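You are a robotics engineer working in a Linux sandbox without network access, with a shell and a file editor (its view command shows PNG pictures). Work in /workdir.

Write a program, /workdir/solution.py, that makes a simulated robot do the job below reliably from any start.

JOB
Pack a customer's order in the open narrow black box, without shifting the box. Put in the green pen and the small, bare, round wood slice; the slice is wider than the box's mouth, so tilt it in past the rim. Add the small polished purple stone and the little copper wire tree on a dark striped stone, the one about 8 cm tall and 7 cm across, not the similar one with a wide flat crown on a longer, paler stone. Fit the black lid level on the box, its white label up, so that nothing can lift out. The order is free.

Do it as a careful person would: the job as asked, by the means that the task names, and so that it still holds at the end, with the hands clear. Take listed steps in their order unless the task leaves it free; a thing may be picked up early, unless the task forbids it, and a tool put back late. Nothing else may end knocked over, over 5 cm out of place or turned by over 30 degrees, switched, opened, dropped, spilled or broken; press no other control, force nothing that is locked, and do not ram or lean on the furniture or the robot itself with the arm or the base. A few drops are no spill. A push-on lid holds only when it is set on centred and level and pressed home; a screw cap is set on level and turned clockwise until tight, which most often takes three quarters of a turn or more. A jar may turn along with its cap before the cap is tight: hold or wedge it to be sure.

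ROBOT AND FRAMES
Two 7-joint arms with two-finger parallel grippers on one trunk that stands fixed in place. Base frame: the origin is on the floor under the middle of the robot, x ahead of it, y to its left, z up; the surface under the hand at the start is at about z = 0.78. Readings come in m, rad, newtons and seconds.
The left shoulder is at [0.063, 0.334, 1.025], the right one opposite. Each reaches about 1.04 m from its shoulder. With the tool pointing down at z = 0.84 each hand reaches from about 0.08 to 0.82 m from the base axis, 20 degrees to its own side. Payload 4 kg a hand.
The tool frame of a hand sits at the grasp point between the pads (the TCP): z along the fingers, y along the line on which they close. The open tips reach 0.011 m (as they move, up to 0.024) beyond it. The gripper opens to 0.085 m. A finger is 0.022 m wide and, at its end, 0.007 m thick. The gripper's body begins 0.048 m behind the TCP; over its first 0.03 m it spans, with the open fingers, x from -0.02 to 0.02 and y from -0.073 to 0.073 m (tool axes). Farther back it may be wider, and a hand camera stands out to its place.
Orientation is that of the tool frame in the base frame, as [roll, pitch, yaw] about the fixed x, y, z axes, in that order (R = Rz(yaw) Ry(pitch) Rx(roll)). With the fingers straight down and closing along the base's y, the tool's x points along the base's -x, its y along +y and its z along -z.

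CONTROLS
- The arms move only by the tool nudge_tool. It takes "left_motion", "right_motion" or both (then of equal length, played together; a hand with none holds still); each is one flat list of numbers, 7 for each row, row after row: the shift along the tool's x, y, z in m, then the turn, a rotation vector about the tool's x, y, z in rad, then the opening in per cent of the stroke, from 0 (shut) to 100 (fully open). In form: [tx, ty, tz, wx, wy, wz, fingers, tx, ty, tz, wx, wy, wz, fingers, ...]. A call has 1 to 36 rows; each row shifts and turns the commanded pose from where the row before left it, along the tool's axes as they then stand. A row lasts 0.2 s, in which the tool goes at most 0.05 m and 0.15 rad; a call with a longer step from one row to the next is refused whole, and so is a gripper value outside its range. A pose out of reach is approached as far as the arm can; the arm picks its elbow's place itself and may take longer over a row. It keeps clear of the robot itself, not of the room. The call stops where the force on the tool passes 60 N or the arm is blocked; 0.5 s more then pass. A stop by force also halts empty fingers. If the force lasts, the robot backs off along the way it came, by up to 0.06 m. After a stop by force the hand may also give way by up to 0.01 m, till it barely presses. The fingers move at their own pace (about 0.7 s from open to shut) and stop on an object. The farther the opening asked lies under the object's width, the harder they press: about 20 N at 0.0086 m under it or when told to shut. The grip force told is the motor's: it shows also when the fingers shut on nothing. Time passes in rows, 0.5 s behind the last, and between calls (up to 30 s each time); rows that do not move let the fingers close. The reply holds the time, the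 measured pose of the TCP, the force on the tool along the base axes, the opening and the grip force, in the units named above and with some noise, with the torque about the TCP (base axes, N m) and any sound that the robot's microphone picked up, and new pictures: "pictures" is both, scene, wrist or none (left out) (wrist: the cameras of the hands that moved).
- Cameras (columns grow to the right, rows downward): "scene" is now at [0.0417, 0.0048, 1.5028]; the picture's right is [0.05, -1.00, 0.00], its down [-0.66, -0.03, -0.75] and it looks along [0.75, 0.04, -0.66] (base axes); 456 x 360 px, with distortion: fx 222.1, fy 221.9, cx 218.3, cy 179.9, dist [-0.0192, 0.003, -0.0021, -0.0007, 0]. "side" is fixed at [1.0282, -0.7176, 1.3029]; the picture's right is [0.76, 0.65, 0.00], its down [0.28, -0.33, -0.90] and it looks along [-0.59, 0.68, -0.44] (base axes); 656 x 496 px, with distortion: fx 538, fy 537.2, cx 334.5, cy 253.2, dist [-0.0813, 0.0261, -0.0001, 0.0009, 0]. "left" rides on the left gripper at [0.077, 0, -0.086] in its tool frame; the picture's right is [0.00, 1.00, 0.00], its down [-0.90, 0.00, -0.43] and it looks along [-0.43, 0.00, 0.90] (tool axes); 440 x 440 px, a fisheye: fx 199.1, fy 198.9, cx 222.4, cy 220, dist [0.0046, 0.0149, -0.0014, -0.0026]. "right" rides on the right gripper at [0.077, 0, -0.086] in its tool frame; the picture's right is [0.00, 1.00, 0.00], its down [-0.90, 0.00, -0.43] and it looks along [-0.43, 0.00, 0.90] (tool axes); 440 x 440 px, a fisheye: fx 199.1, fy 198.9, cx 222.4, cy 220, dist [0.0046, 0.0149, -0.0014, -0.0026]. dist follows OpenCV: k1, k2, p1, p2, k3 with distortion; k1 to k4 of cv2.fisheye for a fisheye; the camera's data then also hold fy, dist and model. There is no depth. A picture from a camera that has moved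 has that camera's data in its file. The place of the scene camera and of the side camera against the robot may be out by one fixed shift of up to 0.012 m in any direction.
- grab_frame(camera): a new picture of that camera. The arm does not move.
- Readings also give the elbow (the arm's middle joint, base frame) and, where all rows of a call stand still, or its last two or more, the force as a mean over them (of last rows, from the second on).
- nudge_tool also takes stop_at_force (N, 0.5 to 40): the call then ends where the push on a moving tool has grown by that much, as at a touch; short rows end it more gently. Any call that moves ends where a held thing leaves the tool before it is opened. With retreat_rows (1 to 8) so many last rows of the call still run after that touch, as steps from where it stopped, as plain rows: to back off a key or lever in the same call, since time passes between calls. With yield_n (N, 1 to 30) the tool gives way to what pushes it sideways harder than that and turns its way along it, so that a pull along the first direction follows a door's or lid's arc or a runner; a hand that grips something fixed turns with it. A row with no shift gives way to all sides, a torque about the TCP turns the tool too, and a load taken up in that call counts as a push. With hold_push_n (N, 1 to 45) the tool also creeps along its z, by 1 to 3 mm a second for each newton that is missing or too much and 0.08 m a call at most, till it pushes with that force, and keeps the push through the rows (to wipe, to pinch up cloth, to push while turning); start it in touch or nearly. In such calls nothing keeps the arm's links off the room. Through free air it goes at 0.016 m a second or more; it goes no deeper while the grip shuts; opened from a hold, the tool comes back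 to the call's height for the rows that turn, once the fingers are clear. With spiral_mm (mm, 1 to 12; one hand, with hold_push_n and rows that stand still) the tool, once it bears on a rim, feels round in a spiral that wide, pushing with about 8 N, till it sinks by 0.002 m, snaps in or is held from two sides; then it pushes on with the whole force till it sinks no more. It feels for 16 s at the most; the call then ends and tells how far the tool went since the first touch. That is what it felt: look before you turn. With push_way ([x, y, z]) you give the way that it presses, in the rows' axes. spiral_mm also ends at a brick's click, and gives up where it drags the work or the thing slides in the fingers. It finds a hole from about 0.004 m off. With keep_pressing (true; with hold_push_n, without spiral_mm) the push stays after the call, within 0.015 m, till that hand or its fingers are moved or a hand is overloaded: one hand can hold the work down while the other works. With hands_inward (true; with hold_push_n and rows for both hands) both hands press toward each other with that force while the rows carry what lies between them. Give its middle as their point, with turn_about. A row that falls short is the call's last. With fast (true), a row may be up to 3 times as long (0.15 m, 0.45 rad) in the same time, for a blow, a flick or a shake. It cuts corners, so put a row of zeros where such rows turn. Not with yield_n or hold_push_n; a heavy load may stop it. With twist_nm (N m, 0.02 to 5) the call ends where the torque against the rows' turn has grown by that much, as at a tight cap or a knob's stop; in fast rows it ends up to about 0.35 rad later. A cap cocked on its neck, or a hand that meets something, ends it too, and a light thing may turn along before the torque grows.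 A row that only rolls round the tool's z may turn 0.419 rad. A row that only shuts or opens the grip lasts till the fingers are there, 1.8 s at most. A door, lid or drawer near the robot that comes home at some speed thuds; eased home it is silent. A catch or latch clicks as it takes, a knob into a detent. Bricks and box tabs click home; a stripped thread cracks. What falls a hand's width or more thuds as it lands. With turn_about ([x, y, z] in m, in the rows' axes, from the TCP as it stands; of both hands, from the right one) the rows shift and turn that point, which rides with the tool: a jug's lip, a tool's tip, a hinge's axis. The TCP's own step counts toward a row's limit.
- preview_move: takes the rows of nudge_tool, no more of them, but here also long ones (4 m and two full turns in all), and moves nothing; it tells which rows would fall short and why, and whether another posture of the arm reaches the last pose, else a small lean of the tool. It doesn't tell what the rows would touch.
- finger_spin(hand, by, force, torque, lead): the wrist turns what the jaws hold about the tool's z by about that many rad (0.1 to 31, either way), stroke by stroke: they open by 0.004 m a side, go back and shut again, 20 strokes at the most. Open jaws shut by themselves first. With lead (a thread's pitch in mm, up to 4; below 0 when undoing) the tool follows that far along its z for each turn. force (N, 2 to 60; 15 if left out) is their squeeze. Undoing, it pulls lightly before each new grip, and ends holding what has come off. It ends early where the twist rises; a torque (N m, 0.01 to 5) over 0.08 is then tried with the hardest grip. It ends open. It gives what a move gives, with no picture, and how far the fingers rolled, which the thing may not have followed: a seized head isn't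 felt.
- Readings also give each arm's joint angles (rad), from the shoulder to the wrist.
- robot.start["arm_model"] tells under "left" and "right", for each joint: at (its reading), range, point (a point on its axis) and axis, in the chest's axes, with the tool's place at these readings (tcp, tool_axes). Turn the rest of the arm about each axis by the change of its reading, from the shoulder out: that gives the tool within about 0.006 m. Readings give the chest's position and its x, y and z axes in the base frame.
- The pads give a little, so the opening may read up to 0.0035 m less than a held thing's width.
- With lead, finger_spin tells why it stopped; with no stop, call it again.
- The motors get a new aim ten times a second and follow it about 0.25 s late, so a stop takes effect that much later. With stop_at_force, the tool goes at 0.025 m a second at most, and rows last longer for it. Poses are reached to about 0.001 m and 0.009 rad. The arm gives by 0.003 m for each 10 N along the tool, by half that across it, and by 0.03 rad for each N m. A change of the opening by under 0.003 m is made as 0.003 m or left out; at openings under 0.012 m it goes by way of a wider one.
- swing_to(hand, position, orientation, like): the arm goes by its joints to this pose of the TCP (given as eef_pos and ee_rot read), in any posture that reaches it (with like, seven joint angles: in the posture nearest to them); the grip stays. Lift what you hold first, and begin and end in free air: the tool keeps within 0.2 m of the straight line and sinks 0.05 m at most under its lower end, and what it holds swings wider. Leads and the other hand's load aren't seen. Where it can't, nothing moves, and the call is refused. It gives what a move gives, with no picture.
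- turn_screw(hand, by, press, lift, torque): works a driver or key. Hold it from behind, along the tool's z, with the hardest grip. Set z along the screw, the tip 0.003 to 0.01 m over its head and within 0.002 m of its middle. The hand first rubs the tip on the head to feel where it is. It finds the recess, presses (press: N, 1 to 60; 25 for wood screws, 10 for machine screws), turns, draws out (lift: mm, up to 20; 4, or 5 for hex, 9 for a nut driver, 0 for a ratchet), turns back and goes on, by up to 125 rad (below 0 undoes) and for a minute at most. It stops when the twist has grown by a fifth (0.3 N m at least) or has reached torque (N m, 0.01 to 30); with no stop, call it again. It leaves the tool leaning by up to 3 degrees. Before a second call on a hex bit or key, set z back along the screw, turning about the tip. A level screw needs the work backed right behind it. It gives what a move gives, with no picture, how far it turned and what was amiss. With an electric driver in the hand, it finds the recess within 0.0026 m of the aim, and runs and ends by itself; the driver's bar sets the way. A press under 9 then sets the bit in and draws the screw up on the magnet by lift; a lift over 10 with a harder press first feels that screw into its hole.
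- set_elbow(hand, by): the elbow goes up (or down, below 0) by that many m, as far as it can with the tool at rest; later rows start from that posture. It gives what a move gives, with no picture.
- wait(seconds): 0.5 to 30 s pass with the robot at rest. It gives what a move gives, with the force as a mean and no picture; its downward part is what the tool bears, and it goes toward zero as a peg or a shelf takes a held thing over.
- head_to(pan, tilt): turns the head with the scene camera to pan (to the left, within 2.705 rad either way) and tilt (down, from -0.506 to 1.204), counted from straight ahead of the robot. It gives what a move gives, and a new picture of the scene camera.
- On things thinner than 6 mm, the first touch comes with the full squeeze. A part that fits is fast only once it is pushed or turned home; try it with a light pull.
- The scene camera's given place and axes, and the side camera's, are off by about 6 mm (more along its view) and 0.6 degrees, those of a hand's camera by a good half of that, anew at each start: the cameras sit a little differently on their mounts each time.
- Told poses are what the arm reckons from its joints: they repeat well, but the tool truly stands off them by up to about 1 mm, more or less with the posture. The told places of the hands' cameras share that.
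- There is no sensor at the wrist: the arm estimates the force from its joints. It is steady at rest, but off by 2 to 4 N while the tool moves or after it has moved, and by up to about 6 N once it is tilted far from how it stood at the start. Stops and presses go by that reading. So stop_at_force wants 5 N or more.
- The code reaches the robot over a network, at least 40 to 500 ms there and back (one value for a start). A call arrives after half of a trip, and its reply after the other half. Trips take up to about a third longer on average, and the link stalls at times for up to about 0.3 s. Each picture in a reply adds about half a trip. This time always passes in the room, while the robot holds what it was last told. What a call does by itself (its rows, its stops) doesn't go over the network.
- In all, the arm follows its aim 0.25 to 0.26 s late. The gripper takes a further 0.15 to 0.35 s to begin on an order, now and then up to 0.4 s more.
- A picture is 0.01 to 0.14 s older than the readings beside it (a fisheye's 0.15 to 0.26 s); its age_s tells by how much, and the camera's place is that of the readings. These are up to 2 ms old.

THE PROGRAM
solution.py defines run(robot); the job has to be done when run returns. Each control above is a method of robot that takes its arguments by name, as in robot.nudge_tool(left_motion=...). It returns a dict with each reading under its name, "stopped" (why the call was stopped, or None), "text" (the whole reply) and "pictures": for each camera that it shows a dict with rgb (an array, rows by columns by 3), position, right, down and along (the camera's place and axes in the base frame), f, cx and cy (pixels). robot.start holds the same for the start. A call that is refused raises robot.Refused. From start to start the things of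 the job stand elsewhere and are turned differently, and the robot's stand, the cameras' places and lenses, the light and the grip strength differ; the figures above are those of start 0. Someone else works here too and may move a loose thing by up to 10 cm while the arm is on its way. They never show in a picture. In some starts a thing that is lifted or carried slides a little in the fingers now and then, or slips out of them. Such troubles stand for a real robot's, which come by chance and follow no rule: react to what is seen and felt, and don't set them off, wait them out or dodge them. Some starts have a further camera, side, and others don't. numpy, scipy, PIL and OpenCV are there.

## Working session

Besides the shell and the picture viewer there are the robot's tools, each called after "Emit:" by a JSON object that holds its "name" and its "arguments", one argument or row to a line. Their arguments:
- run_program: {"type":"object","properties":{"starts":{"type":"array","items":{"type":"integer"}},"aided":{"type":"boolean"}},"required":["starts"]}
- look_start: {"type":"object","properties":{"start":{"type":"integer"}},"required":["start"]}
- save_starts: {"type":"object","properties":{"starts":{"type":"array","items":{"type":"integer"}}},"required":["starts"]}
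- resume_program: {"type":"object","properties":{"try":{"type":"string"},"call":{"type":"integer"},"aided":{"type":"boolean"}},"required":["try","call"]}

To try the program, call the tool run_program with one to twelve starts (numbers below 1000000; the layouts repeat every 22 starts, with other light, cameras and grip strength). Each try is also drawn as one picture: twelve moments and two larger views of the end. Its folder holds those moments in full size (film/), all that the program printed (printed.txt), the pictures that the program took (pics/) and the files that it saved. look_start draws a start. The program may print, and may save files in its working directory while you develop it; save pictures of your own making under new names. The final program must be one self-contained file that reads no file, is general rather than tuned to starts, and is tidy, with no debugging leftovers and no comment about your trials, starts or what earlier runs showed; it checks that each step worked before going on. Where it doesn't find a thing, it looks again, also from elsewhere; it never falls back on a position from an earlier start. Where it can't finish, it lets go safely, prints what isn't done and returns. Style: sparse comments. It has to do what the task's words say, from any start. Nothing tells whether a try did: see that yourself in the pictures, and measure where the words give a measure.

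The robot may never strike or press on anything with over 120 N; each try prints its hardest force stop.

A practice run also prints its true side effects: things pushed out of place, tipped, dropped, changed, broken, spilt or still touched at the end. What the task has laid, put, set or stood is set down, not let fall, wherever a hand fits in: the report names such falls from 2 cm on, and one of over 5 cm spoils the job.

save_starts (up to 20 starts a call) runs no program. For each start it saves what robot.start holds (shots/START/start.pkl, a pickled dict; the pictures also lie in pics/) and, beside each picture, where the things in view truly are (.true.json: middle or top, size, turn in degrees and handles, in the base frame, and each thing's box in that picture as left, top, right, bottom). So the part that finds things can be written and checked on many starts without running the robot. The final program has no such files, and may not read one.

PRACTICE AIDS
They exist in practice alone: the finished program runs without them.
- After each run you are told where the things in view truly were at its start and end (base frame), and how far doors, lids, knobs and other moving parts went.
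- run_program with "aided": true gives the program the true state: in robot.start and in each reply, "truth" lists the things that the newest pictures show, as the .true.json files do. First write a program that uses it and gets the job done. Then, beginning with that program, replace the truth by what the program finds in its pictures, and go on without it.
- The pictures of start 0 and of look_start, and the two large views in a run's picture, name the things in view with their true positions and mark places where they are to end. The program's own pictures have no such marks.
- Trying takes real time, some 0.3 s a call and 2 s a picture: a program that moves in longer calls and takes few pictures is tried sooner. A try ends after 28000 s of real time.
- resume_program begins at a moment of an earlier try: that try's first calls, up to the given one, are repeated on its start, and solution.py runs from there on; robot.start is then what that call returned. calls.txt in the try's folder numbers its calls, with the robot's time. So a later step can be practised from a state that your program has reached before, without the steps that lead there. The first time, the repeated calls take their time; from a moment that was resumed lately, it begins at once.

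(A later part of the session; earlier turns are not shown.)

```bash
cd /workdir && cat src/b3_tree.py src/b4_locate.py src/d_move.py
```

```text
# ---------------------------------------------------------------- finding the tree

# The striped stone, from a point inside it: its radius in mm for every 20 degrees round and 16 degrees up,
# and its shade for every 6 degrees round and, from 48 degrees up, every 4 degrees down.
BASE_MIDDLE = np.array([-0.004, 0.004, 0.008])
BASE_RADII = """
29 28 30 30 26 24 25 26 27 31 33 31 29 27 27 27 29 32
27 27 28 27 24 23 23 24 25 28 30 29 25 24 26 26 26 27
24 25 26 24 22 21 21 21 23 25 28 27 25 24 26 26 24 24
25 25 24 23 21 20 20 20 22 26 29 31 29 28 29 28 25 24"""
BASE_SHADES = """
899988888998878999999999987789999999898888888888888888888888
889988888888889999999989998878999999998899888888878888888788
788867888878888887777766788887999999999999887888877787888777
667788788789765553223222346887899999999999877887767677777778
778788766677413310011221223477889999999888877787668766776677
453258775233346631111232466435888889988888776687768876543222
211124351256678875211356778764457888888887544566546752222111
312122111477777887644666667777545668877765323665324422555555
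222356226666555776556653225777776666555555434666434225778777
110135568633111344234420001346775667765666653344344346566552
321001257400000111000000000013432347742344322333333223122223
542000001111211222100000000111102224321111224544444322344555
641011100122322222211110001111112332222222235654445544566555"""
# The copper crown as balls: x, y, z and radius.
CROWN = np.array([(-16, -2, 59, 13), (-7, -16, 55, 10), (-2, -2, 61, 15), (11, 3, 66, 14), (22, 7, 67, 12)]) / 1000
# A fallen tree lies about level on any of its sides, its stone toward -x and its crown over the origin.
FALLEN = [shift(-0.062, 0, 0.025) @ turn(y=np.pi / 2) @ turn(z=roll) for roll in np.radians(np.arange(0, 360, 24))]


@lru_cache(maxsize=None)
def base_surface():
    """Points on the tree's stone, with their outward directions and shades."""
    radii = np.array([row.split() for row in BASE_RADII.strip().splitlines()], float) / 1000
    shades = np.array([list(row) for row in BASE_SHADES.split()], float).ravel()
    around, up = (a.ravel() for a in np.meshgrid(np.arange(0.0, 360, 6), np.arange(48.0, -1, -4)))
    radius = map_coordinates(np.column_stack([radii, radii[:, 0]]), [up / 16, around / 20], order=1)
    outward = Rotation.from_euler("yz", np.column_stack([-up, around]), degrees=True).apply([1, 0, 0])
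    return BASE_MIDDLE + outward * radius[:, None], outward, shades


def shade(view):
    return np.log(view.rgb[..., 1] + 20)


def grey(view):
    return ramp(ratio(view, 0, 1), 0.32, 0.16)


def copper(view):
    brightness = np.log(view.rgb.sum(2) + 60)
    roughness = blur(np.sqrt(abs(brightness - blur(brightness, 1.5))), 1.3) ** 2
    return ramp(roughness, 0.015, 0.05) * ramp(blur(ratio(view, 0, 1), 1.0), 0.13, 0.26)


class TreeProbe:
    """The points of the tree that one view shows, for poses near the given one."""

    def __init__(self, view, pose, every=1):
        points, outward, shades = (a[::every] for a in base_surface())
        eye = apply(inverse(pose), view.pose[:3, 3])

        def beside(spots, balls):
            sight, offset = unit(spots - eye)[:, None], balls[:, :3] - spots[:, None]
            return (np.linalg.norm(np.cross(offset, sight), axis=-1) - balls[:, 3]).min(1)

        def shown(spots):
            return view.sample(colour, apply(pose, spots))[1]

        weight = ramp(outward @ unit(eye), 0.1, 0.5) * ramp(beside(points, CROWN), 0, 0.004) * shown(points)
        across = unit(np.cross(eye, [0.01, 0, 1]))
        ring = oval(1, 1, 0, 12)[:, :2] @ [across, np.cross(unit(eye), across)]
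        inner, outer = (np.vstack([ball[:3] + ring * (ball[3] + margin) for ball in CROWN]) for margin in (-0.004, 0.005))
        outer = outer[(beside(outer, CROWN) > 0.004) & (beside(outer, np.array([[*BASE_MIDDLE, 0.034]])) > 0)]
        parts = points[weight > 0], inner[shown(inner)], outer[shown(outer)]
        self.view, self.points, self.cuts = view, np.vstack(parts), np.cumsum([len(p) for p in parts[:2]])
        self.amount = weight.sum() * every
        self.weight = weight[weight > 0] / max(weight.sum(), 1e-6)
        self.shades = shades[weight > 0] - shades[weight > 0] @ self.weight

    def scores(self, poses):
        """How well stripes, grey stone and copper crown fit each pose, from about 0 to 1."""
        points = self.points @ poses[:, :3, :3].transpose(0, 2, 1) + poses[:, None, :3, 3]
        base, inner, outer = np.split(self.view.project(points.astype(np.float32)), self.cuts, axis=1)
        seen = self.view.read(shade, base)
        seen = seen - (seen @ self.weight)[:, None]
        spread = (seen ** 2 @ self.weight + 0.01) * (self.shades ** 2 @ self.weight + 0.5)
        stripes = seen @ (self.shades * self.weight) / np.sqrt(spread)
        crown = sum(share * self.view.read(copper, part).sum(1) / (part.shape[1] + 1)
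                    for share, part in ((1.0, inner), (-0.6, outer)) if part.size)
        return 0.6 * stripes + 0.15 * self.view.read(grey, base) @ self.weight + 0.3 * crown


def tree_scores(probes, poses):
    shares = [min(probe.amount, 150) for probe in probes]
    parts = (share * probe.scores(poses) for share, probe in zip(shares, probes) if share > 5)
    return sum(parts, np.zeros(len(poses))) / (sum(shares) + 5)


def fit_tree(views, place, slack):
    """Finds the move for which place(move) fits the tree best; also its score."""
    move, score = np.zeros(len(slack)), 0.0
    around = np.array([way for way in product((0, -1, 1), repeat=len(slack)) if np.count_nonzero(way) <= 3])
    for step in (0.003, 0.0015, 0.0007, 0.0003):
        probes = [TreeProbe(view, place(move)) for view in views]
        for _ in range(6):
            moves = move + step * around
            scores = tree_scores(probes, np.array([place(m) for m in moves])) - 0.001 * ((moves / slack) ** 2).sum(1)
            move, score = moves[scores.argmax()], scores.max()
            if scores.argmax() == 0:
                break
    return move, score


def tree_candidates(views, area, rests, count):
    """The likeliest poses of a tree in one of these rests, among places that show something coppery near something grey."""
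    xs, ys = (np.arange(low - 0.02, high + 0.02, 0.004) for low, high in (area[:2], area[2:]))
    crown, base = apply(rests[0], [(0, 0, 0.062), (0, 0, 0.018)])
    crowns, bases = (blur(mosaic(views, tint, xs, ys, TABLE + z), 2.5) for tint, z in ((copper, crown[2]), (grey, base[2])))
    yaws = np.radians(np.arange(0, 360, 20 if upright(rests[0]) else 12))
    beside = np.array([np.roll(bases, -np.int32((apply(turn(z=yaw), base)[:2] / 0.004).round()), (0, 1)) for yaw in yaws])
    likely = crowns * (beside.max(0) + 0.1) * np.interp(xs[-1] - xs, [0, 0.15], [0.2, 1])[:, None]
    offsets = np.array([shift(x, y) for x, y in product(np.arange(-0.016, 0.017, 0.004), repeat=2)])
    found = []
    for _ in range(count):
        i, j = np.unravel_index(likely.argmax(), likely.shape)
        if likely[i, j] < 0.06:
            break
        likely[max(i - 7, 0):i + 8, max(j - 7, 0):j + 8] = 0
        near = showing(views, np.array([xs[i], ys[j], TABLE + 0.03]), 4)
        for yaw, rest in product(yaws[beside[:, i, j] >= 0.7 * beside[:, i, j].max()], rests):
            poses = offsets @ on_table(xs[i], ys[j], yaw) @ rest
            scores = tree_scores([TreeProbe(view, poses[len(poses) // 2], every=2) for view in near], poses)
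            found.append((scores.max(), poses[scores.argmax()]))
    return [pose for _, pose in sorted(found, key=lambda f: -f[0])[:count]]


# ---------------------------------------------------------------- locating

ENOUGH = {"box": 0.55, "lid": 0.62, "pen": 0.5, "stone": 0.45, "slice": 0.55, "tree": 0.6, "fallen tree": 0.52}
# Fits count a turn as the shift that it gives at this radius.
LEVER = 0.035


def fit(name, views, place, slack):
    slack = np.array(slack)
    return fit_tree(views, place, slack) if name == "tree" else fit_outline(LOOKS[name], views, place, slack)


def likeness(name, views, pose):
    """Checks beyond the outline, up to 1: the slice is bare, and the pen has its black grip ahead of the green barrel."""
    def share(tint, points):
        values, shown = zip(*(view.sample(tint, apply(pose, points)) for view in views))
        return (np.sum(np.multiply(values, shown)) + 0.1) / (np.sum(shown) + 0.2)

    if name == "slice":
        return share(pale, oval(0.015, 0.015, 0.014, 12))
    if name == "pen":
        grip, beside = (share(black, list(product((0.028, 0.045), ys, [0.006]))) for ys in ([0.001], [-0.013, 0.015]))
        return 0.5 + 0.5 * grip - 0.25 * beside
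    return 1.0


def refit(name, views, pose):
    """The pose near the given one that suits the views best, and by how much it passes as that thing."""
    middle = middle_of(name, pose)

    def place(move):
        x, y, yaw, z, roll, pitch = np.append(move[:len(slack)], np.zeros(3))[:6]
        return shift(*middle + (x, y, z)) @ turn(roll / LEVER, pitch / LEVER, yaw / LEVER) @ shift(*-middle) @ pose

    slack = (0.01, 0.01, 1e-5 if name == "slice" else 0.01) + (() if upright(pose) else (0.0015, 0.006, 0.006))
    near = showing(views, middle, 6)
    if not near:
        return pose, -1.0
    move, quality = fit(name, near, place, slack)
    return place(move), quality * likeness(name, near, place(move)) - ENOUGH[name if upright(pose) else "fallen tree"]


def locate(name, views, area):
    """Like refit, for the best pose within the area. A tree may also stand behind it, among the stock."""
    def best(guesses):
        return max((refit(name, views, guess) for guess in guesses), key=lambda f: f[1], default=(None, -1.0))

    if name != "tree":
        return best(candidates(name, views, area))
    standing = best(tree_candidates(views, np.add(area, (0, 0.11, 0, 0)), [np.eye(4)], 10))
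    # A single view leaves too much freedom to tell a fallen tree.
    if standing[1] > 0.08 or len(views) == 1:
        return standing
    fallen = best(tree_candidates(views, area, FALLEN, 4))
    return fallen if fallen[1] > standing[1] + 0.08 * (standing[1] > 0) else standing


class Load:
    """A thing in the fingers; held is its pose in the tool frame, and it may hang lower than that by droop."""

    def __init__(self, name, held):
        self.name, self.held, self.bias = name, held, np.eye(4)
        self.droop = 0.025 if name == "pen" else 0.0

    def measure(self, view):
        """Its pose as the view shows it, or None. It can only have slid or swung between the pads."""
        pads = shift(z=tip_reach(view.gap) - 0.006)

        def slid(held, x, y, z, swing, twist):
            return pads @ shift(x, y, z) @ turn(0, swing / LEVER, twist / LEVER) @ inverse(pads) @ held

        slack, swings = (0.002, 0.0005, 0.001, 0.002, 0.0005), (0, -0.004, 0.004, -0.008, 0.008)
        # Seen face on, slice and pen tell little of their swing, so it is left out.
        if self.name == "slice":
            slack, swings = (0.0003, 0.0005, 0.0005, 1e-5, 1e-5), (0,)
        elif self.name == "pen":
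            slack, swings = (0.002, 0.0005, 1e-5, 1e-5, 0.0005), (0,)
        fits = []
        for z, swing in product((0, 0.005, -0.005), swings):
            guess = slid(self.held @ inverse(self.bias), 0, 0, z, swing, 0)
            move, quality = fit(self.name, [view], lambda move: view.tool @ slid(guess, *move[:5]), slack)
            fits.append((quality - 5 * (abs(z) + abs(swing)), slid(guess, *move[:5])))
            if quality > ENOUGH[self.name] + 0.15 * (len(swings) > 1):
                break
        quality, seen = max(fits, key=lambda f: f[0])
        return seen if quality > 0.85 * ENOUGH[self.name] else None

    def learn(self, view):
        """Notes how far off the measurement is while the thing still lies where it was found."""
        seen = self.measure(view)
        if seen is not None:
            self.bias = inverse(seen) @ self.held

    def follow(self, view):
        """Brings held up to date. Returns whether it is known; the stone and a slice in shadow go by the grip alone."""
        seen = None if self.name == "stone" else self.measure(view)
        if seen is not None:
            self.held = seen @ self.bias
        return seen is not None or self.name in ("stone", "slice")


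def dim_wood(view):
    return ramp(ratio(view, 1, 2), 0.06, 0.14) * ramp(ratio(view, 0, 1), 0.36, 0.26) * (1 - view.map(green))


def place_in_box(name, view, box):
    """Where along the box the thing shows in a view from over its mouth, or None."""
    tint, height = {"pen": (green, 0.01), "stone": (purple, 0.012), "slice": (dim_wood, 0.038), "tree": (copper, 0.065)}[name]
    xs = np.arange(-INNER[0], INNER[0], 0.001)
    values, shown = view.sample(tint, apply(box, plane(xs, np.arange(-INNER[1], INNER[1], 0.001), height)))
    amount = cv2.GaussianBlur(values * shown, (0, 0), 200 * SIZE[name][1], borderType=cv2.BORDER_CONSTANT).max(1)
    return xs[amount.argmax()] if amount.max() > 0.5 else None


def labelled(views, lid):
    """Whether the lid shows a bright patch on its top."""
    top = apply(lid, plane(np.arange(-0.078, 0.078, 0.002), np.arange(-0.03, 0.03, 0.002), SIZE["lid"][2]))
    shades = [np.exp(values[shown]) for values, shown in (view.sample(shade, top) for view in views) if shown.sum() > 500]
    return any(np.percentile(values, 98) > 1.6 * np.median(values) for values in shades)


def smooth_table(view):
    brightness = np.log(view.rgb.sum(2) + 60)
    roughness = blur(np.sqrt(abs(brightness - blur(brightness, 1.5))), 1.0) ** 2
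    return ramp(roughness, 0.03, 0.018) * blur(view.map(bare_table), 1.0)


def stock_map(views, back, things):
    """Distance to the stock along the back of the bench, below 0 inside it. Free is what bare table shows through."""
    pitch = 0.005
    xs, ys = np.arange(back - 0.025, back + 0.15, pitch), np.arange(-0.7, 0.8, pitch)
    taken = np.zeros((len(xs), len(ys)), bool)
    for z in (0.03, 0.05, 0.07):
        votes = sum(np.multiply(*view.sample(smooth_table, plane(xs, ys, TABLE + z))) for view in views)
        taken |= blur(np.minimum(votes, 1.5), 0.8) < 0.65
    for name, pose in things.items():
        taken &= distances(name, pose, plane(xs, ys, TABLE + 0.005).reshape(-1, 3)).reshape(taken.shape) > 0.006
    taken[-1] = True
    distance = pitch * (distance_transform_edt(~taken) - distance_transform_edt(taken))

    def lookup(points):
        cells = (points[:, :2] - (xs[0], ys[0])).T / pitch
        return map_coordinates(distance, cells, order=1, mode="nearest") + 3 * np.maximum(xs[0] - points[:, 0], 0)

    return lookup


# ---------------------------------------------------------------- moving

PLAIN = [-0.86, 0.38, 0.0, 1.54, 0.0, 1.22, 0.0]


class Trouble(Exception):
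    """A step did not work out; the caller looks again and tries anew."""


class Arms:
    def __init__(self, robot):
        self.robot = robot
        self.state = robot.start
        self.opening = {hand: STROKE for hand in SHOULDER}

    def pose(self, hand):
        T = shift(*self.state[hand + "_eef_pos"])
        T[:3, :3] = Rotation.from_euler("xyz", self.state[hand + "_ee_rot"]).as_matrix()
        return T

    def gap(self, hand):
        return self.state[hand + "_finger_gap"]

    def path(self, hand, goals, step, spin):
        """Evenly spaced poses through the goals, turning the way that the wrist's end stops allow."""
        poses = [self.pose(hand)]
        roll = np.pi + OUTWARD[hand] * self.state[hand + "_joint angles"][6]
        for goal in goals:
            a, b = poses[-1][:3, 3], goal[:3, 3]
            (lean_a, yaw_a), (lean_b, yaw_b) = lean_and_yaw(poses[-1]), lean_and_yaw(goal)
            swing = wrap(yaw_b - yaw_a)

            def at(t):
                return tool_pose(a + (b - a) * t, lean_a + (lean_b - lean_a) * t, yaw_a + swing * t)

            rolls = [posture(hand, at(t))[3] for t in np.linspace(0, 1, 12)]
            reached = roll + np.unwrap(rolls)[-1] - rolls[0]
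            if abs(swing) > 0.25 or np.linalg.norm(b - a) > 0.16:
                laps = np.round((reached - rolls[-1]) / (2 * np.pi))
                swing, reached = swing + 2 * np.pi * laps, reached - 2 * np.pi * laps
            roll = reached
            count = max(np.linalg.norm(b - a) / step, (abs(swing) + np.linalg.norm(lean_b - lean_a)) / spin, 1)
            poses += [at(t) for t in np.linspace(0, 1, int(np.ceil(count)) + 1)[1:]]
        return poses

    def rows(self, hand, poses):
        steps = [inverse(a) @ b for a, b in zip(poses, poses[1:])]
        fingers = float(np.clip(100 * self.opening[hand] / STROKE, 0, 100))
        return [[*S[:3, 3], *Rotation.from_matrix(S[:3, :3]).as_rotvec(), fingers] for S in steps]

    def play(self, paths, **options):
        """Runs the paths of one or both hands together. Returns why the robot stopped early, or None."""
        count = max(len(poses) for poses in paths.values())
        rows = {hand: self.rows(hand, poses + poses[-1:] * (count - len(poses))) for hand, poses in paths.items()}
        for first in range(0, count - 1, 36):
            motions = {hand + "_motion": [float(v) for row in r[first:first + 36] for v in row] for hand, r in rows.items()}
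            self.state = self.robot.nudge_tool(**motions, **options)
            if self.state["stopped"]:
                break
        return self.state["stopped"]

    def miss(self, hand, goal):
        error = inverse(goal) @ self.pose(hand)
        return np.linalg.norm(error[:3, 3]) + 0.1 * angle_of(error)

    def go(self, goals, step=0.04):
        """Moves one or both hands through free air, each through its list of goals, and lets them settle."""
        for _ in range(2):
            paths = {hand: self.path(hand, poses, step, 0.13) + poses[-1:] * 3 for hand, poses in goals.items()}
            if self.play(paths):
                raise Trouble(self.state["stopped"])
            for hand in goals:
                self.raise_elbow(hand)
            goals = {hand: poses[-1:] for hand, poses in goals.items() if self.miss(hand, poses[-1]) > 0.006}
            if not goals:
                return
        raise Trouble("a pose was out of reach")

    def raise_elbow(self, hand):
        """Brings back an elbow that has drifted sideways, as the plans count on it being up."""
        way = unit(apply(self.pose(hand), (0, 0, -WRIST)) - SHOULDER[hand])
        side = unit(np.array([-way[1], way[0], 0.0]))
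        elbow = np.array(self.state[hand + "_elbow"]) - SHOULDER[hand]
        if abs(elbow @ side) > 0.5 * elbow @ np.cross(way, side):
            self.state = self.robot.set_elbow(hand=hand, by=0.3)

    def unwind(self, hand, goal):
        """Swings the arm to the goal in its plain posture, if the shoulder or the wrist has flipped over."""
        joints = self.state[hand + "_joint angles"]
        if min(joints[1], joints[5]) < 0 or self.miss(hand, goal) > 0.03:
            orientation = Rotation.from_matrix(goal[:3, :3]).as_euler("xyz").tolist()
            self.state = self.robot.swing_to(hand=hand, position=goal[:3, 3].tolist(), orientation=orientation, like=PLAIN)

    def feel(self, hand, goals, force=7.0):
        """Moves slowly through the goals until something is touched. Returns whether it was."""
        return bool(self.play({hand: self.path(hand, goals, 0.005, 0.04) + goals[-1:] * 2}, stop_at_force=force))

    def fingers(self, hand, opening):
        self.opening[hand] = min(max(opening, 0.0), STROKE)
        self.play({hand: [self.pose(hand)] * 3})

    def grasp(self, hand, width, squeeze, force):
        """Closes on a thing of about that width with at least that force. Returns whether such a thing is held."""
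        for opening in (width - squeeze, width - 2.2 * squeeze):
            self.fingers(hand, opening)
            if self.holding(hand) and self.state[hand + "_gripper_force"] > force:
                break
        return self.holding(hand) and -0.0045 < self.gap(hand) - width < 0.009

    def holding(self, hand):
        return self.state[hand + "_gripper_force"] > 2 and self.gap(hand) > max(self.opening[hand] + 0.001, 0.005)
```

```bash
cd /workdir && cat src/c_plan.py src/x_dev.py; cat ev2.py t44.py t45.py
```

```text
# ---------------------------------------------------------------- planning

# pose: the tool in the thing's frame; opening: the gap on the way in; width: the gap that holds it.
Grip = namedtuple("Grip", "pose opening width cost")
# target: where the thing is to be let go, in the box's frame or (for a stop-over) on the table.
Plan = namedtuple("Plan", "cost hand grip target")
NO_PLAN = Plan(np.inf, None, None, None)

PITCHES = np.radians([0, -15, 15, -30, 30])
PEN_SLOPE = np.radians(26)
TREE_TURN = np.radians(10)
RIGHTING_LEAN = np.radians(55)
TREE_CROWN = np.array([0.003, 0.001, 0.0])


def grip_at(point, yaw, width, opening, tips, pitch=0.0, roll=0.0, cost=0.0, depth=0.006):
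    """Fingers that close along the y of a frame turned by yaw, their lowest corner at height tips.

    They pass over the point that deep behind their ends.
    """
    attitude = turn(z=yaw) @ turn(x=roll) @ turn(y=pitch) @ DOWN
    corners = apply(attitude, [(x, y, depth) for x in (-0.011, 0.011) for y in (-width / 2, width / 2)])
    pose = shift(point[0], point[1], tips - corners[:, 2].min()) @ attitude @ shift(z=depth - tip_reach(width))
    # The camera sees the load only from the upper side of a leaning hand.
    return [Grip(T, opening, width, cost) for T in (pose, pose @ HALF_TURN) if T[2, 0] > -0.3]


def short_of(T, distance):
    """A pose on the way down to a grip; that way lies in the plane of the pads."""
    return shift(*distance * unit((0, 0, 1) - T[2, 1] * T[:3, 1])) @ T


def packing_grips(name):
    grips = []
    if name == "pen":
        for yaw, reach, opening in product((0, np.pi), (0.048, 0.035), (0.035, 0.024)):
            cost = (0.048 - reach) * 60 + (0.035 - opening) * 40
            grips += grip_at((reach * np.cos(yaw), 0), yaw, 0.010, opening, 0.0005, PEN_SLOPE, cost=cost)
    elif name == "stone":
        for yaw, aside, pitch in product(np.radians(np.arange(-67.5, 91, 22.5)), (0, -0.005, 0.005), PITCHES):
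            cost = abs(pitch) + 0.6 * abs(yaw) + np.sin(2 * yaw) ** 4 + 250 * abs(aside)
            point = aside * np.cos(yaw), aside * np.sin(yaw)
            grips += grip_at(point, yaw, 0.022 + 0.006 * np.sin(yaw) ** 2, 0.045, 0.001, pitch, cost=cost)
    elif name == "slice":
        for yaw, slope in product(np.radians(np.arange(0, 360, 15)), (55, 50, 45)):
            grips += grip_at((0, 0), yaw, 0.068, STROKE, 0.002, np.radians(slope), cost=0.1 * (55 - slope))
    elif name == "tree":
        for pitch in np.radians([0, -8, 8]):
            grips += grip_at(TREE_CROWN, TREE_TURN - np.pi / 2, 0.065, STROKE, 0.046, pitch, cost=5 * abs(pitch))
    else:
        for reach, pitch in product((0, -0.02, 0.02), np.radians([0, -12, 12, -24, 24])):
            grips += grip_at((reach, 0), 0, 0.075, STROKE, 0.008, pitch, cost=3 * abs(pitch) + 40 * abs(reach))
    return grips


def shifting_grips(name):
    grips = []
    if name == "pen":
        for reach, pitch, roll in product((0, -0.025, 0.025), PITCHES, np.radians([0, -12, 12])):
            grips += grip_at((reach, 0), 0, 0.010, 0.03, 0.0005, pitch, roll, abs(pitch) + 3 * abs(roll) + 20 * abs(reach))
    elif name == "slice":
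        for yaw, pitch in product(np.radians(np.arange(0, 180, 15)), PITCHES):
            grips += grip_at((0, 0), yaw, 0.068, STROKE, 0.002, pitch, cost=abs(pitch))
    elif name == "tree":
        for pitch, roll, opening in product(PITCHES, np.radians([0, 7, 14, 21]), (0.068, 0.058)):
            cost = abs(pitch) + abs(roll) + 0.3 + 100 * (0.068 - opening)
            grips += grip_at((-0.007, -0.006), TREE_TURN, 0.045, opening, 0.038, pitch, roll, cost, depth=0.016)
        for pitch in PITCHES[:3]:
            grips += grip_at(TREE_CROWN, TREE_TURN - np.pi / 2, 0.065, STROKE, 0.046, pitch, cost=abs(pitch))
    else:
        grips = packing_grips(name)
    return grips


def righting_grip(pose, slant):
    """A grip from above on the stone of a fallen tree, at that angle to the trunk, and how the tree is then set down."""
    yaw = np.arctan2(pose[2, 1], pose[2, 0]) + np.pi
    stone = apply(turn(z=-yaw), base_surface()[0])
    low, high = stone.min(0), stone.max(0)
    middle = apply(turn(z=yaw), (low + high) / 2)
    grip = grip_at(middle, yaw, high[1] - low[1], STROKE, 0.0, -slant)[0]
    tilt = turn(z=yaw) @ turn(y=slant - RIGHTING_LEAN) @ turn(z=-yaw)
    lowest = min(apply(tilt, base_surface()[0] - (0, 0, 0.006))[:, 2].min(),
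                 apply(tilt @ grip.pose, hand_points(round(grip.width, 3)))[:, 2].min())
    return grip._replace(cost=4 * abs(slant - 1.2)), shift(z=-lowest) @ tilt


def packing_attitudes(name, grip, end):
    """Ways to hold the tool over the box, in its frame, each with a cost. The slice goes to the given end."""
    along = [turn(z=yaw) @ DOWN for yaw in (np.pi / 2, -np.pi / 2)]
    if name == "pen":
        ways = [turn(z=yaw + skew) @ DOWN for yaw in (0, np.pi) for skew in (-0.15, 0.15)]
        return [(T, 0.0 if (T @ inverse(grip.pose))[0, 3] * end < 0 else 0.5) for T in ways]
    if name == "stone":
        return [(turn(y=-end * lean) @ T, 2 * (0.35 - lean)) for T in along for lean in (0.35, 0.2, 0.0)]
    if name == "slice":
        return [(turn(y=-end * lean) @ T @ turn(y=-0.08), 5 * (0.35 - lean)) for T in along for lean in (0.35, 0.2, 0.0)]
    if name == "tree":
        level = turn(z=np.pi * (end < 0) - TREE_TURN) @ attitude_of(grip.pose)
        return [(turn(y=end * lean) @ level, 10 * (0.16 - lean)) for lean in (0.16, 0.08)]
    return [(T @ attitude_of(grip.pose), 0.0) for T in (np.eye(4), HALF_TURN)]


def way_in(name, held, width, attitude, end):
    """Tool poses in the box's frame, from above the rim down to where the thing meets the floor."""
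    load = apply(attitude @ held, thing_points(name))
    body = apply(attitude, hand_points(round(width + 0.005, 3)))
    middle = (load.min(0) + load.max(0)) / 2
    top = max(RIM + 0.012 - load[:, 2].min(), RIM + 0.012 - body[:, 2].min())
    if name == "lid":
        return [shift(-middle[0], -middle[1], z) @ attitude for z in (top, top - 0.037)]
    if name == "pen":
        low_end = load[load[:, 2].argmin(), 0]
        x = np.sign(low_end) * (INNER[0] - 0.009) - low_end
        return [shift(x, 0, z) @ attitude for z in (top, RIM - 0.017)]
    bottom = FLOOR - min(load[:, 2].min(), body[:, 2].min())
    wanted = (-end if name == "tree" else end) * 0.05 - middle[0]
    points = np.vstack([load, body])
    poses = []
    for z in np.linspace(top, bottom, 9):
        inside = points[points[:, 2] + min(z, top - 0.03) < RIM + 0.001, 0]
        low, high = -INNER[0] + 0.004 - inside.min(), INNER[0] - 0.004 - inside.max()
        x = np.clip(wanted, low, high) if low < high else (low + high) / 2
        poses.append(shift(x, -middle[1], z) @ attitude)
    return poses


def rolling_way(place, end, yaw):
    """Tool poses in the box's frame: the shut fingers go in behind the slice and roll it toward its end."""
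    def fingers(x, z, lean):
        return shift(end * x, 0, z) @ turn(y=end * lean) @ turn(z=yaw) @ DOWN @ shift(z=-tip_reach(0.0))

    behind = max(end * place - 0.054, -0.064)
    lean = np.interp(behind, (-0.064, -0.02), (0.44, 0.03))
    return [fingers(behind, RIM + 0.012, lean), fingers(behind, 0.022, lean), fingers(-0.016, 0.03, 0.0),
            fingers(-0.024, 0.032, 0.0), fingers(-0.024, RIM + 0.012, 0.0)]


def lid_way(corner, push):
    """Lid poses in the box's frame: one corner dips past the rim, and the lid is drawn in and levelled from there."""
    pivot = np.array([*corner, 0]) * (0.082, 0.0345, 0)
    seat = LID_TOP - SIZE["lid"][2]
    steps = [(0.004, 0.004, 0.012, 1, 1), (0.004, 0.004, -0.005, 1, 1), (-push, 0.004, -0.005, 1, 1),
             (-push, 0.004, -0.005, 0, 1), (-push / 2, -push, -0.005, 0, 1), (-push / 2, -push, -0.005, 0, 0),
             (0, 0, -0.010, 0, 0), (0, 0, seat - 0.006, 0, 0)]
    return [shift(*pivot + (corner[0] * x, corner[1] * y, RIM + z)) @ turn(x=-0.145 * corner[1] * roll)
            @ turn(y=0.06 * corner[0] * pitch) @ shift(*-pivot) for x, y, z, pitch, roll in steps]


def bulk(name=None, held=None):
    """Points on the hand, open or shut, and on its load."""
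    load = [apply(held, thing_points(name))] if name else []
    return np.vstack([hand_points(STROKE), hand_points(0.0)] + load)


class Bench:
    """What is known of the things on the bench, and the moves that it allows."""

    def __init__(self, front, back, right):
        self.front, self.back, self.right = front, back, right
        self.things = {}
        self.stock = None
        self.tries = Counter()

    def area(self, x=0.0, y=0.0, reach=np.inf):
        """The part of the open bench within reach of a place."""
        return (max(self.front - 0.01, x - reach), min(self.back + 0.03, x + reach),
                max(self.right - 0.01, y - reach), min(0.62, y + reach))

    def over_box(self, point):
        return "box" in self.things and (abs(apply(inverse(self.things["box"]), point)[:2]) < INNER).all()

    def stock_top(self, points):
        return TABLE + np.clip(0.115 + 1.2 * (points[:, 0] - self.back - 0.015), 0.115, 0.26)

    def raised(self, T, name=None, held=None, over_stock=True):
        """The same pose, lifted clear: an empty hand over everything, a load just over what is near it."""
        points = apply(T, bulk(name, held))
        heights = (self.stock_top(points) + 0.01) * over_stock
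        if name:
            heights -= 2 * np.maximum(self.back - 0.04 - points[:, 0], 0)
            for other, pose in self.things.items():
                if other != name:
                    footprint = apply(pose, thing_points(other))
                    apart = cKDTree(footprint[:, :2]).query(points[:, :2])[0]
                    heights = np.maximum(heights, footprint[:, 2].max() + 0.012 - 2 * np.maximum(apart - 0.03, 0))
        return shift(z=max((np.maximum(heights, TABLE + 0.018) - points[:, 2]).max(), 0)) @ T

    def carrying_cost(self, hand, poses, name, held):
        """Rates a way by the harm that a slip would do on it: it should be short, low and far from the table's edges."""
        cost = 0.0
        for before, T in zip(poses, poses[1:]):
            points = apply(T @ held, thing_points(name))
            (x, y, _), fall = points.mean(0), points[:, 2].min() - TABLE
            edge = min(x - self.front, y - self.right, self.back - x)
            risk = 0.05 + 2 * fall + np.exp(-max(edge, 0) / (0.03 + 0.5 * fall)) + 0.2 * min(strain(hand, T), 8)
            cost += risk * np.linalg.norm((T - before)[:3, 3])
        return cost

    def way_out(self, T, name, held):
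        """Tool poses that draw a thing forward out of the front row of the stock."""
        def clearance(way):
            return sum(min(self.stock(apply(P @ held, thing_points(name))).min(), 0.02) for P in way)

        depth = (T @ held)[0, 3] - self.back + 0.12
        ways = [[shift(-d, slant * d) @ T for d in np.arange(0, depth, 0.02)] for slant in (0.0, -0.3, 0.3)]
        return [self.raised(P, name, held, over_stock=False) for P in max(ways, key=clearance)]

    def room(self, points, ignore):
        return min((distances(name, pose, points).min() for name, pose in self.things.items() if name != ignore), default=1.0)

    def margins(self, points, ignore):
        """How far the points keep from other things and the stock, and from the table's edges."""
        return min(self.room(points, ignore), self.back - points[:, 0].max()), (points[:, :2] - (self.front, self.right)).min()

    def crowding(self, points, ignore):
        """The cost of coming close to other things. The stock is only roughly known, so it is no hard limit."""
        room = self.room(points, ignore)
        if room < -0.004 or points[:, 2].min() < TABLE - 0.0005:
            return np.inf
        beside = self.stock(points)
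        maybe, surely = (np.maximum(beside, points[:, 2] - top).min() for top in (self.stock_top(points), TABLE + 0.08))
        return (3 * max(1 - room / 0.018, 0) ** 2 + 1500 * max(0.003 - room, 0)
                + 2 * max(1 - maybe / 0.015, 0) ** 2 + 2 * min(surely / 0.008, 0) ** 2)

    def grip_cost(self, hand, name, pose, grip):
        T = pose @ grip.pose
        cost = grip.cost + strain(hand, T) + 0.3 * self.tries[hand, grip.pose.tobytes()]
        if cost < np.inf:
            cost += strain(hand, self.raised(T))
        if cost < np.inf:
            sweep = (short_of(T, 0.015), grip.opening), (T, grip.opening), (T, round(grip.width, 3))
            cost += self.crowding(np.vstack([apply(P, hand_points(gap)) for P, gap in sweep]), name)
        return cost

    def packing_cost(self, hand, name, grip, attitude, end):
        box = self.things["box"]
        way = way_in(name, inverse(grip.pose), grip.width, attitude, end)
        cost = strain(hand, box @ way[0]) + strain(hand, box @ way[-1])
        if cost < np.inf:
            cost += self.crowding(apply(box @ way[-1], hand_points(round(grip.width, 3))), "box")
        return cost

    def packing_plan(self, name, end, pose=None):
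        pose = self.things[name] if pose is None else pose
        best = NO_PLAN
        for hand in SHOULDER if upright(pose) else ():
            picks = [(self.grip_cost(hand, name, pose, grip), grip) for grip in packing_grips(name)]
            for pick, grip in sorted(picks, key=lambda p: p[0]):
                if pick >= best.cost:
                    break
                for attitude, extra in packing_attitudes(name, grip, end):
                    cost = pick + extra + self.packing_cost(hand, name, grip, attitude, end)
                    if cost < best.cost:
                        best = Plan(cost, hand, grip, attitude)
        return best

    def better_end(self):
        """The end of the box for stone and slice that suits the arms best; the tree takes the other."""
        def cost(end):
            return sum(min(self.packing_plan(name, end).cost, 7) for name in ("slice", "tree") if name in self.things)

        return min((1, -1), key=cost)

    def free_spots(self, name):
        """Poses on the open bench for a stop-over; first those that are roomy, near, and far from the table's edges."""
        spots = []
        yaws = (0.0,) if name == "slice" else np.radians(np.arange(0, 360 if name == "tree" else 180, 45))
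        for x, y, yaw in product(np.arange(self.front + 0.06, self.back - 0.06, 0.03), np.arange(-0.32, 0.5, 0.04), yaws):
            pose = on_table(x, y, yaw)
            room, edge = self.margins(apply(pose, thing_points(name)), name)
            if min(room, edge) > 0.025:
                way = np.linalg.norm((pose - self.things[name])[:2, 3])
                spots.append((0.5 * way + 0.5 * abs(y - 0.05) - 6 * min(room, 0.06) - 3 * min(edge, 0.11), pose))
        return [pose for _, pose in sorted(spots, key=lambda s: s[0])]

    def stop_over(self, name, end, grips, rest):
        """The best move to a free spot, counting the cost of packing the thing from there."""
        picks = [(self.grip_cost(hand, name, self.things[name], grip), hand, grip) for hand in SHOULDER for grip in grips]
        picks = sorted((p for p in picks if p[0] < np.inf), key=lambda p: p[0])[:8]
        best, tried = NO_PLAN, 0
        for spot in self.free_spots(name)[:400] if picks else ():
            cost, hand, grip = min(((c + self.grip_cost(h, name, spot @ rest, g) - g.cost, h, g) for c, h, g in picks),
                                   key=lambda p: p[0])
            tried += cost < np.inf
            if cost < best.cost:
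                cost += self.packing_plan(name, end, spot).cost + 0.01 * tried
                best = min(best, Plan(cost, hand, grip, spot @ rest), key=lambda plan: plan.cost)
            if tried >= 40:
                break
        return best

    def shifting_plan(self, name, end):
        """A move that makes the thing easier to pack: to another spot and, for a fallen tree, onto its foot."""
        if upright(self.things[name]):
            return self.stop_over(name, end, shifting_grips(name), np.eye(4))
        ways = [righting_grip(self.things[name], slant) for slant in np.radians([70, 80, 90])]
        return min((self.stop_over(name, end, [grip], rest) for grip, rest in ways), key=lambda plan: plan.cost)

    def free_lanes(self, name):
        """Directions and lengths by which the thing could slide without meeting anything, each with a cost; the best first."""
        points, lanes = apply(self.things[name], thing_points(name)), []
        if upright(self.things[name]) and points[:, 0].mean() > self.back:
            return []
        for angle, length in product(np.radians(np.arange(0, 360, 10)), (0.04, 0.07, 0.1, 0.14)):
            way = apply(turn(z=angle), (length, 0, 0))
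            rooms, edges = np.transpose([self.margins(points + t * way, name) for t in np.linspace(0, 1, 8)])
            if rooms.min() > min(rooms[0], 0.01) - 0.001 and edges.min() > min(edges[0], 0.04) - 0.001:
                gain = 60 * min(rooms[-1], 0.05) + 100 * min(rooms[2] - rooms[0], 0.01) + 15 * min(edges[-1], 0.08)
                lanes.append((8 * length - gain, angle, length))
        return sorted(lanes)

    def shoving_plan(self, name):
        """A stroke of the shut fingers that pushes the thing out of a tight spot. Its target is the stroke's two ends."""
        pose, body = self.things[name], hand_points(0.0)
        aim = apply(pose, BASE_MIDDLE) if name == "tree" else middle_of(name, pose)
        leans = [np.zeros(3), *oval(0.25, 0.25, 0, 8), *oval(0.5, 0.5, 0, 8)]
        best = NO_PLAN
        for (cost, angle, length), lean, yaw, aside in product(self.free_lanes(name), leans, range(4), (0, -0.008, 0.008)):
            cost += 2 * np.linalg.norm(lean) + 100 * abs(aside)
            if cost >= best.cost:
                continue
            attitude = tool_pose(np.zeros(3), lean, yaw * np.pi / 2)
            lane = on_table(*aim[:2], angle) @ shift(0, aside, 0.003 - apply(attitude, body)[:, 2].min())
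            starts = (x for x in np.arange(-0.02, -0.2, -0.006)
                      if distances(name, pose, apply(lane @ shift(x) @ attitude, body)).min() > 0.004)
            stroke = [lane @ shift(x) @ attitude for x in next(starts, -0.2) + np.linspace(0, length + 0.012, 4)]
            cost += self.crowding(np.vstack([apply(T, body) for T in stroke]), name)
            for hand in SHOULDER if cost < best.cost else ():
                total = cost + sum(strain(hand, T) for T in (self.raised(stroke[0]), stroke[0], stroke[-1]))
                best = min(best, Plan(total, hand, None, stroke[::3]), key=lambda plan: plan.cost)
        return best


import pickle, traceback, time
NAMES={'black packing box':'box','black packing box lid':'lid','pen':'pen','tumbled amethyst':'stone','small wood slice':'slice','little copper tree':'tree'}
LOG=open('log.txt','w'); SHOTS=[]; TRUTH={}; CALLS=[0]; JOB=[None]
def log(*a): print('%3d'%CALLS[0],*a,file=LOG,flush=True)
print_=print
def print(*a,**k):
    if k: return print_(*a,**k)
    log('!!',*a)
def true_pose(n):
    t=TRUTH[n]; return t
def r1(v): return np.round(np.array(v)*1000,1).tolist()
TR=open('trace.txt','w')
def trace(n,k,x):
    o=['%3d %s t%.1f'%(CALLS[0],n[:5],x.get('time',0) or 0)]
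    if n in('set_elbow','swing_to'): h=k['hand']; o.append('%s pos %s q %s'%(h,x[h+'_eef_pos'],x[h+'_joint angles']))
    if n=='swing_to': log('  SWING',h)
    for h in SHOULDER:
        m=k.get(h+'_motion')
        if m: o.append('%s rows %d f%.1f pos %s gap %.4f grip %.1f F %s q %s'%(h[0],len(m)//7,m[-1]*0.852,x[h+'_eef_pos'],x[h+'_finger_gap'],x[h+'_gripper_force'],x[h+'_wrist_force'],np.round(x[h+'_joint angles'],2).tolist()))
    o+=[l for l in x['text'].splitlines() if l.strip() and not any(l.startswith(w) for w in ('left joints','right joints','left_','right_','time','chest','head','truth'))and n!='grab_frame']
    print_(' '.join(o)[:700],file=TR,flush=True)
class Spy:
    def __init__(s,r): s.r=r; s.start=r.start; s.Refused=r.Refused; s.take(r.start)
    def take(s,x):
        for t in x.get('truth') or []:
            if t['name'] in NAMES: TRUTH[NAMES[t['name']]]=dict(t,call=CALLS[0])
    def __getattr__(s,n):
        def f(**k):
            x=getattr(s.r,n)(**k); CALLS[0]+=1; s.take(x)
            trace(n,k,x)
            if x.get('stopped'): 'as much as was asked' in x['stopped'] or log('   stop:',x['stopped'][:110])
            if x.get('sound'): log('   sound:',x['sound'])
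            return x
        return f
def terr(n,T):
    t=TRUTH.get(n)
    if not t or t['call']<CALLS[0]-1: return ''
    c=apply(inverse(T),t['centre'])-(0,0,SIZE[n][2]/2); per=360 if n in('pen','tree') else 180
    a=(t['yaw']+(90 if n in('box','lid') else 0)-np.degrees(heading(T))+per/2)%per-per/2
    return 'true off %s %.1f° tilt %s/%.0f'%(r1(c),a,t['tilt'],np.degrees(np.arccos(np.clip(T[2,2],-1,1))))
def wrapm(cls,name,after=None,before=None):
    old=getattr(cls,name)
    def new(self,*a,**k):
        if before: before(self,*a,**k)
        x=old(self,*a,**k)
        if after: after(self,x,*a,**k)
        return x
    setattr(cls,name,new)
def a_look(j,v,*a):
    SHOTS.append(dict(v.picture,cam=(a[0] if a and a[0] else j.hand),tool=v.tool,gap=v.gap,call=CALLS[0],by=traceback.extract_stack()[-3].name,load=j.load and j.load.name,held=j.load and j.load.held,things=dict(j.bench.things) if j.bench else {},truth={k:t for k,t in TRUTH.items() if t['call']==CALLS[0]},mount=v.mount))
wrapm(Job,'look',a_look)
def a_survey(j,x,*a):
    log('survey',np.round([j.bench.front,j.bench.back,j.bench.right],3),{n:np.round(T[:2,3],3).tolist() for n,T in j.bench.things.items()})
wrapm(Job,'survey',a_survey)
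wrapm(Job,'relocate',lambda j,x,n,v:log('  see',n,x,terr(n,j.bench.things[n])))
wrapm(Job,'pick',before=lambda j,n,p:log('PICK',n,p.hand,'cost %.1f'%p.cost,'via' if p.target[2,3]>0.5 else 'direct','end',j.end,np.round(j.bench.things[n][:2,3],3),'lean %.0f'%np.degrees(np.arccos(-p.grip.pose[2,2])),'w %.0f'%(p.grip.width*1000)))
wrapm(Arms,'grasp',lambda a,x,h,w,s,f:log('  grasp',x,a.gap(h),a.state[h+'_gripper_force']))
wrapm(Job,'feel_table',lambda j,x,g,gr:log('  table',r1(x[2,3]-g[2,3])))
_fit=fit; LASTQ=[0]
def fit(*a):
    m,q=_fit(*a); LASTQ[0]=q; return m,q
wrapm(Load,'__init__',lambda l,x,n,h:setattr(l,'gripped',h))
def tslide(l,v):
    t=TRUTH.get(l.name)
    if not t or t['call']<CALLS[0]: return ''
    return 'TRUE slide %s tilt %s/%.0f'%(np.round((apply(inverse(v.tool),t['centre'])-middle_of(l.name,l.gripped))*1000).astype(int).tolist(),t['tilt'],np.degrees(np.arccos(np.clip((v.tool@l.gripped)[2,2],-1,1))))
def a_follow(l,x,v):
    log('  inhand',l.name,x,'q %.2f gap %.4f slid'%(LASTQ[0],v.gap),np.round((middle_of(l.name,l.held)-middle_of(l.name,l.gripped))*1000).astype(int).tolist(),'%.0f°'%np.degrees(angle_of(inverse(l.held)@l.gripped)),tslide(l,v))
wrapm(Load,'follow',a_follow)
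_ib=place_in_box
def place_in_box(n,v,b):
    x=_ib(n,v,b); t=TRUTH.get(n); log('  in_box',n,'True' if x is not None else 'NOT SEEN',x is not None and round(x*1000),t and r1(apply(inverse(b),t['centre']))); return x
_rw=rolling_way
def rolling_way(p,e,y):
    if y>0: log('  ROLL',round(p*1000),e)
    return _rw(p,e,y)
def content(j):
    B=j.bench.things.get('box')
    if B is None: return ''
    return ' | '.join('%s %s t%s z%s'%(n,np.round(apply(inverse(B),t['centre'])[:2]*1000).astype(int).tolist(),t['tilt'],t['foot_top_z']) for n,t in TRUTH.items() if t['call']==CALLS[0] and np.linalg.norm(apply(inverse(B),t['centre'])[:2])<0.08)
def b_let(j,o):
    if j.load: log('  release',j.load.name,'bottom',r1(apply(j.arms.pose(j.hand)@j.load.held,thing_points(j.load.name))[:,2].min()-TABLE),'gap',j.arms.gap(j.hand))
wrapm(Job,'let_go',before=b_let)
wrapm(Job,'put_in',lambda j,x,p:log('  in',sorted(j.done),content(j)))
wrapm(Job,'put_on',lambda j,x,p:log('  on q %.2f'%LASTQ[0],sorted(j.done),content(j)))
_run=run
def run(robot):
    try: _run(Spy(robot))
    except Exception: log(traceback.format_exc()); print_('CRASH')
    finally: pickle.dump(SHOTS,open('log.pkl','wb'))

_go=Arms.go
def go(a,goals,**k):
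    try: _go(a,goals,**k)
    except Trouble as t:
        if 'reach' in str(t):
            for h,g in goals.items(): log('   REACH',h,'goal',np.round(g[-1][:3,3],3),'z',np.round(g[-1][:3,2],2),'x',np.round(g[-1][:3,0],2),'posture',np.round(posture(h,g[-1]),2),'miss %.3f'%a.miss(h,g[-1]),np.round(a.state[h+'_joint angles'],2))
        raise
Arms.go=go

wrapm(Job,'press_lid',lambda j,x:log('  pressed'))

wrapm(Bench,'shoving_plan',lambda b,p,n:log('SHOVE',n,p.hand,'%.1f'%p.cost,p.target and [np.round(T[:3,3],3).tolist() for T in p.target]))
import sys,glob,re,pickle,numpy as np
for d in sorted(glob.glob(f'runs/{sys.argv[1]}_start*'),key=lambda p:int(p.split('start')[1])):
    L=open(d+'/log.txt').read().splitlines(); o=[]
    for l in L:
        if 'order is packed' in l: continue
        if re.search(r'!!|ROLL|SHOVE|SWING|REACH|Error|NOT SEEN|sound|inhand \w+ False',l):
            l=re.sub(r'stopped in row \d+ \(\w+ hand\): ','',l.strip()); l=l.replace('the held thing left the tool; the commanded pose is now the measured one','SLIP').replace('!! ','')[:80]
            if not o or o[-1]!=l: o.append(l)
    print(d.split('_')[1],'OK' if 'order is packed' in L[-1] else 'FAIL',' | '.join(o))
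from dev import *
import collections
M=collections.defaultdict(list)
for p in sorted(glob.glob('runs/02[679]_start*/log.pkl')):
    r=p.split('/')[1]; S=shots(r); V=[d['view'] for d in S[:18]]; b=Bench(*bench_edges(V))
    for n in SIZE:
        T,m=locate(n,V,b.area()); M[n].append((round(float(m),2),r[4:]))
for n in M: print(n,sorted(M[n])[:5])
S=shots('027_start28')[:18]; V=[d['view'] for d in S]; b=Bench(*bench_edges(V)); print(b.area())
for c in candidates('lid',V,b.area()): T,m=refit('lid',V,c); print(c[:2,3].round(3),round(np.degrees(heading(c))),T[:2,3].round(3),round(m,2))
c=np.array([0.652,0.421,0.794]); near=showing(V,c,6); print(refit('lid',V,on_table(0.652,0.421,np.radians(87)))[1])
ds=[d for d,v in zip(S,V) if v in near]; crops(ds,c,r=0.12,size=260,n=6)
from dev import *
S=shots('027_start28')[:18]; V=[d['view'] for d in S]
print({d['cam']:np.round(d['mount']*1000,1).tolist() for d in S})
T=on_table(0.652,0.421,np.radians(87)); c=middle_of('lid',T); near=showing(V,c,6); ds=[d for d,v in zip(S,V) if v in near]
for d in ds:
    P,m=refit('lid',[d['view']],T); print(d['call'],d['cam'],(P[:2,3]*1000).round(1),round(np.degrees(heading(P)),1),round(m,2), d['view'].sample(colour,apply(T,[(0,0,0.028)]))[0].round())
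a=crops(ds,c,r=0.12,size=260,n=6,extra=lambda d:[(apply(T,cuboid('lid')),(0,255,0))])
for d in ds: d['rgb']=np.uint8(np.dstack([black(d['view'])*255]*3))
b=crops(ds,c,r=0.12,size=260,n=6); mont(a+b,6,'v/a.png')
```

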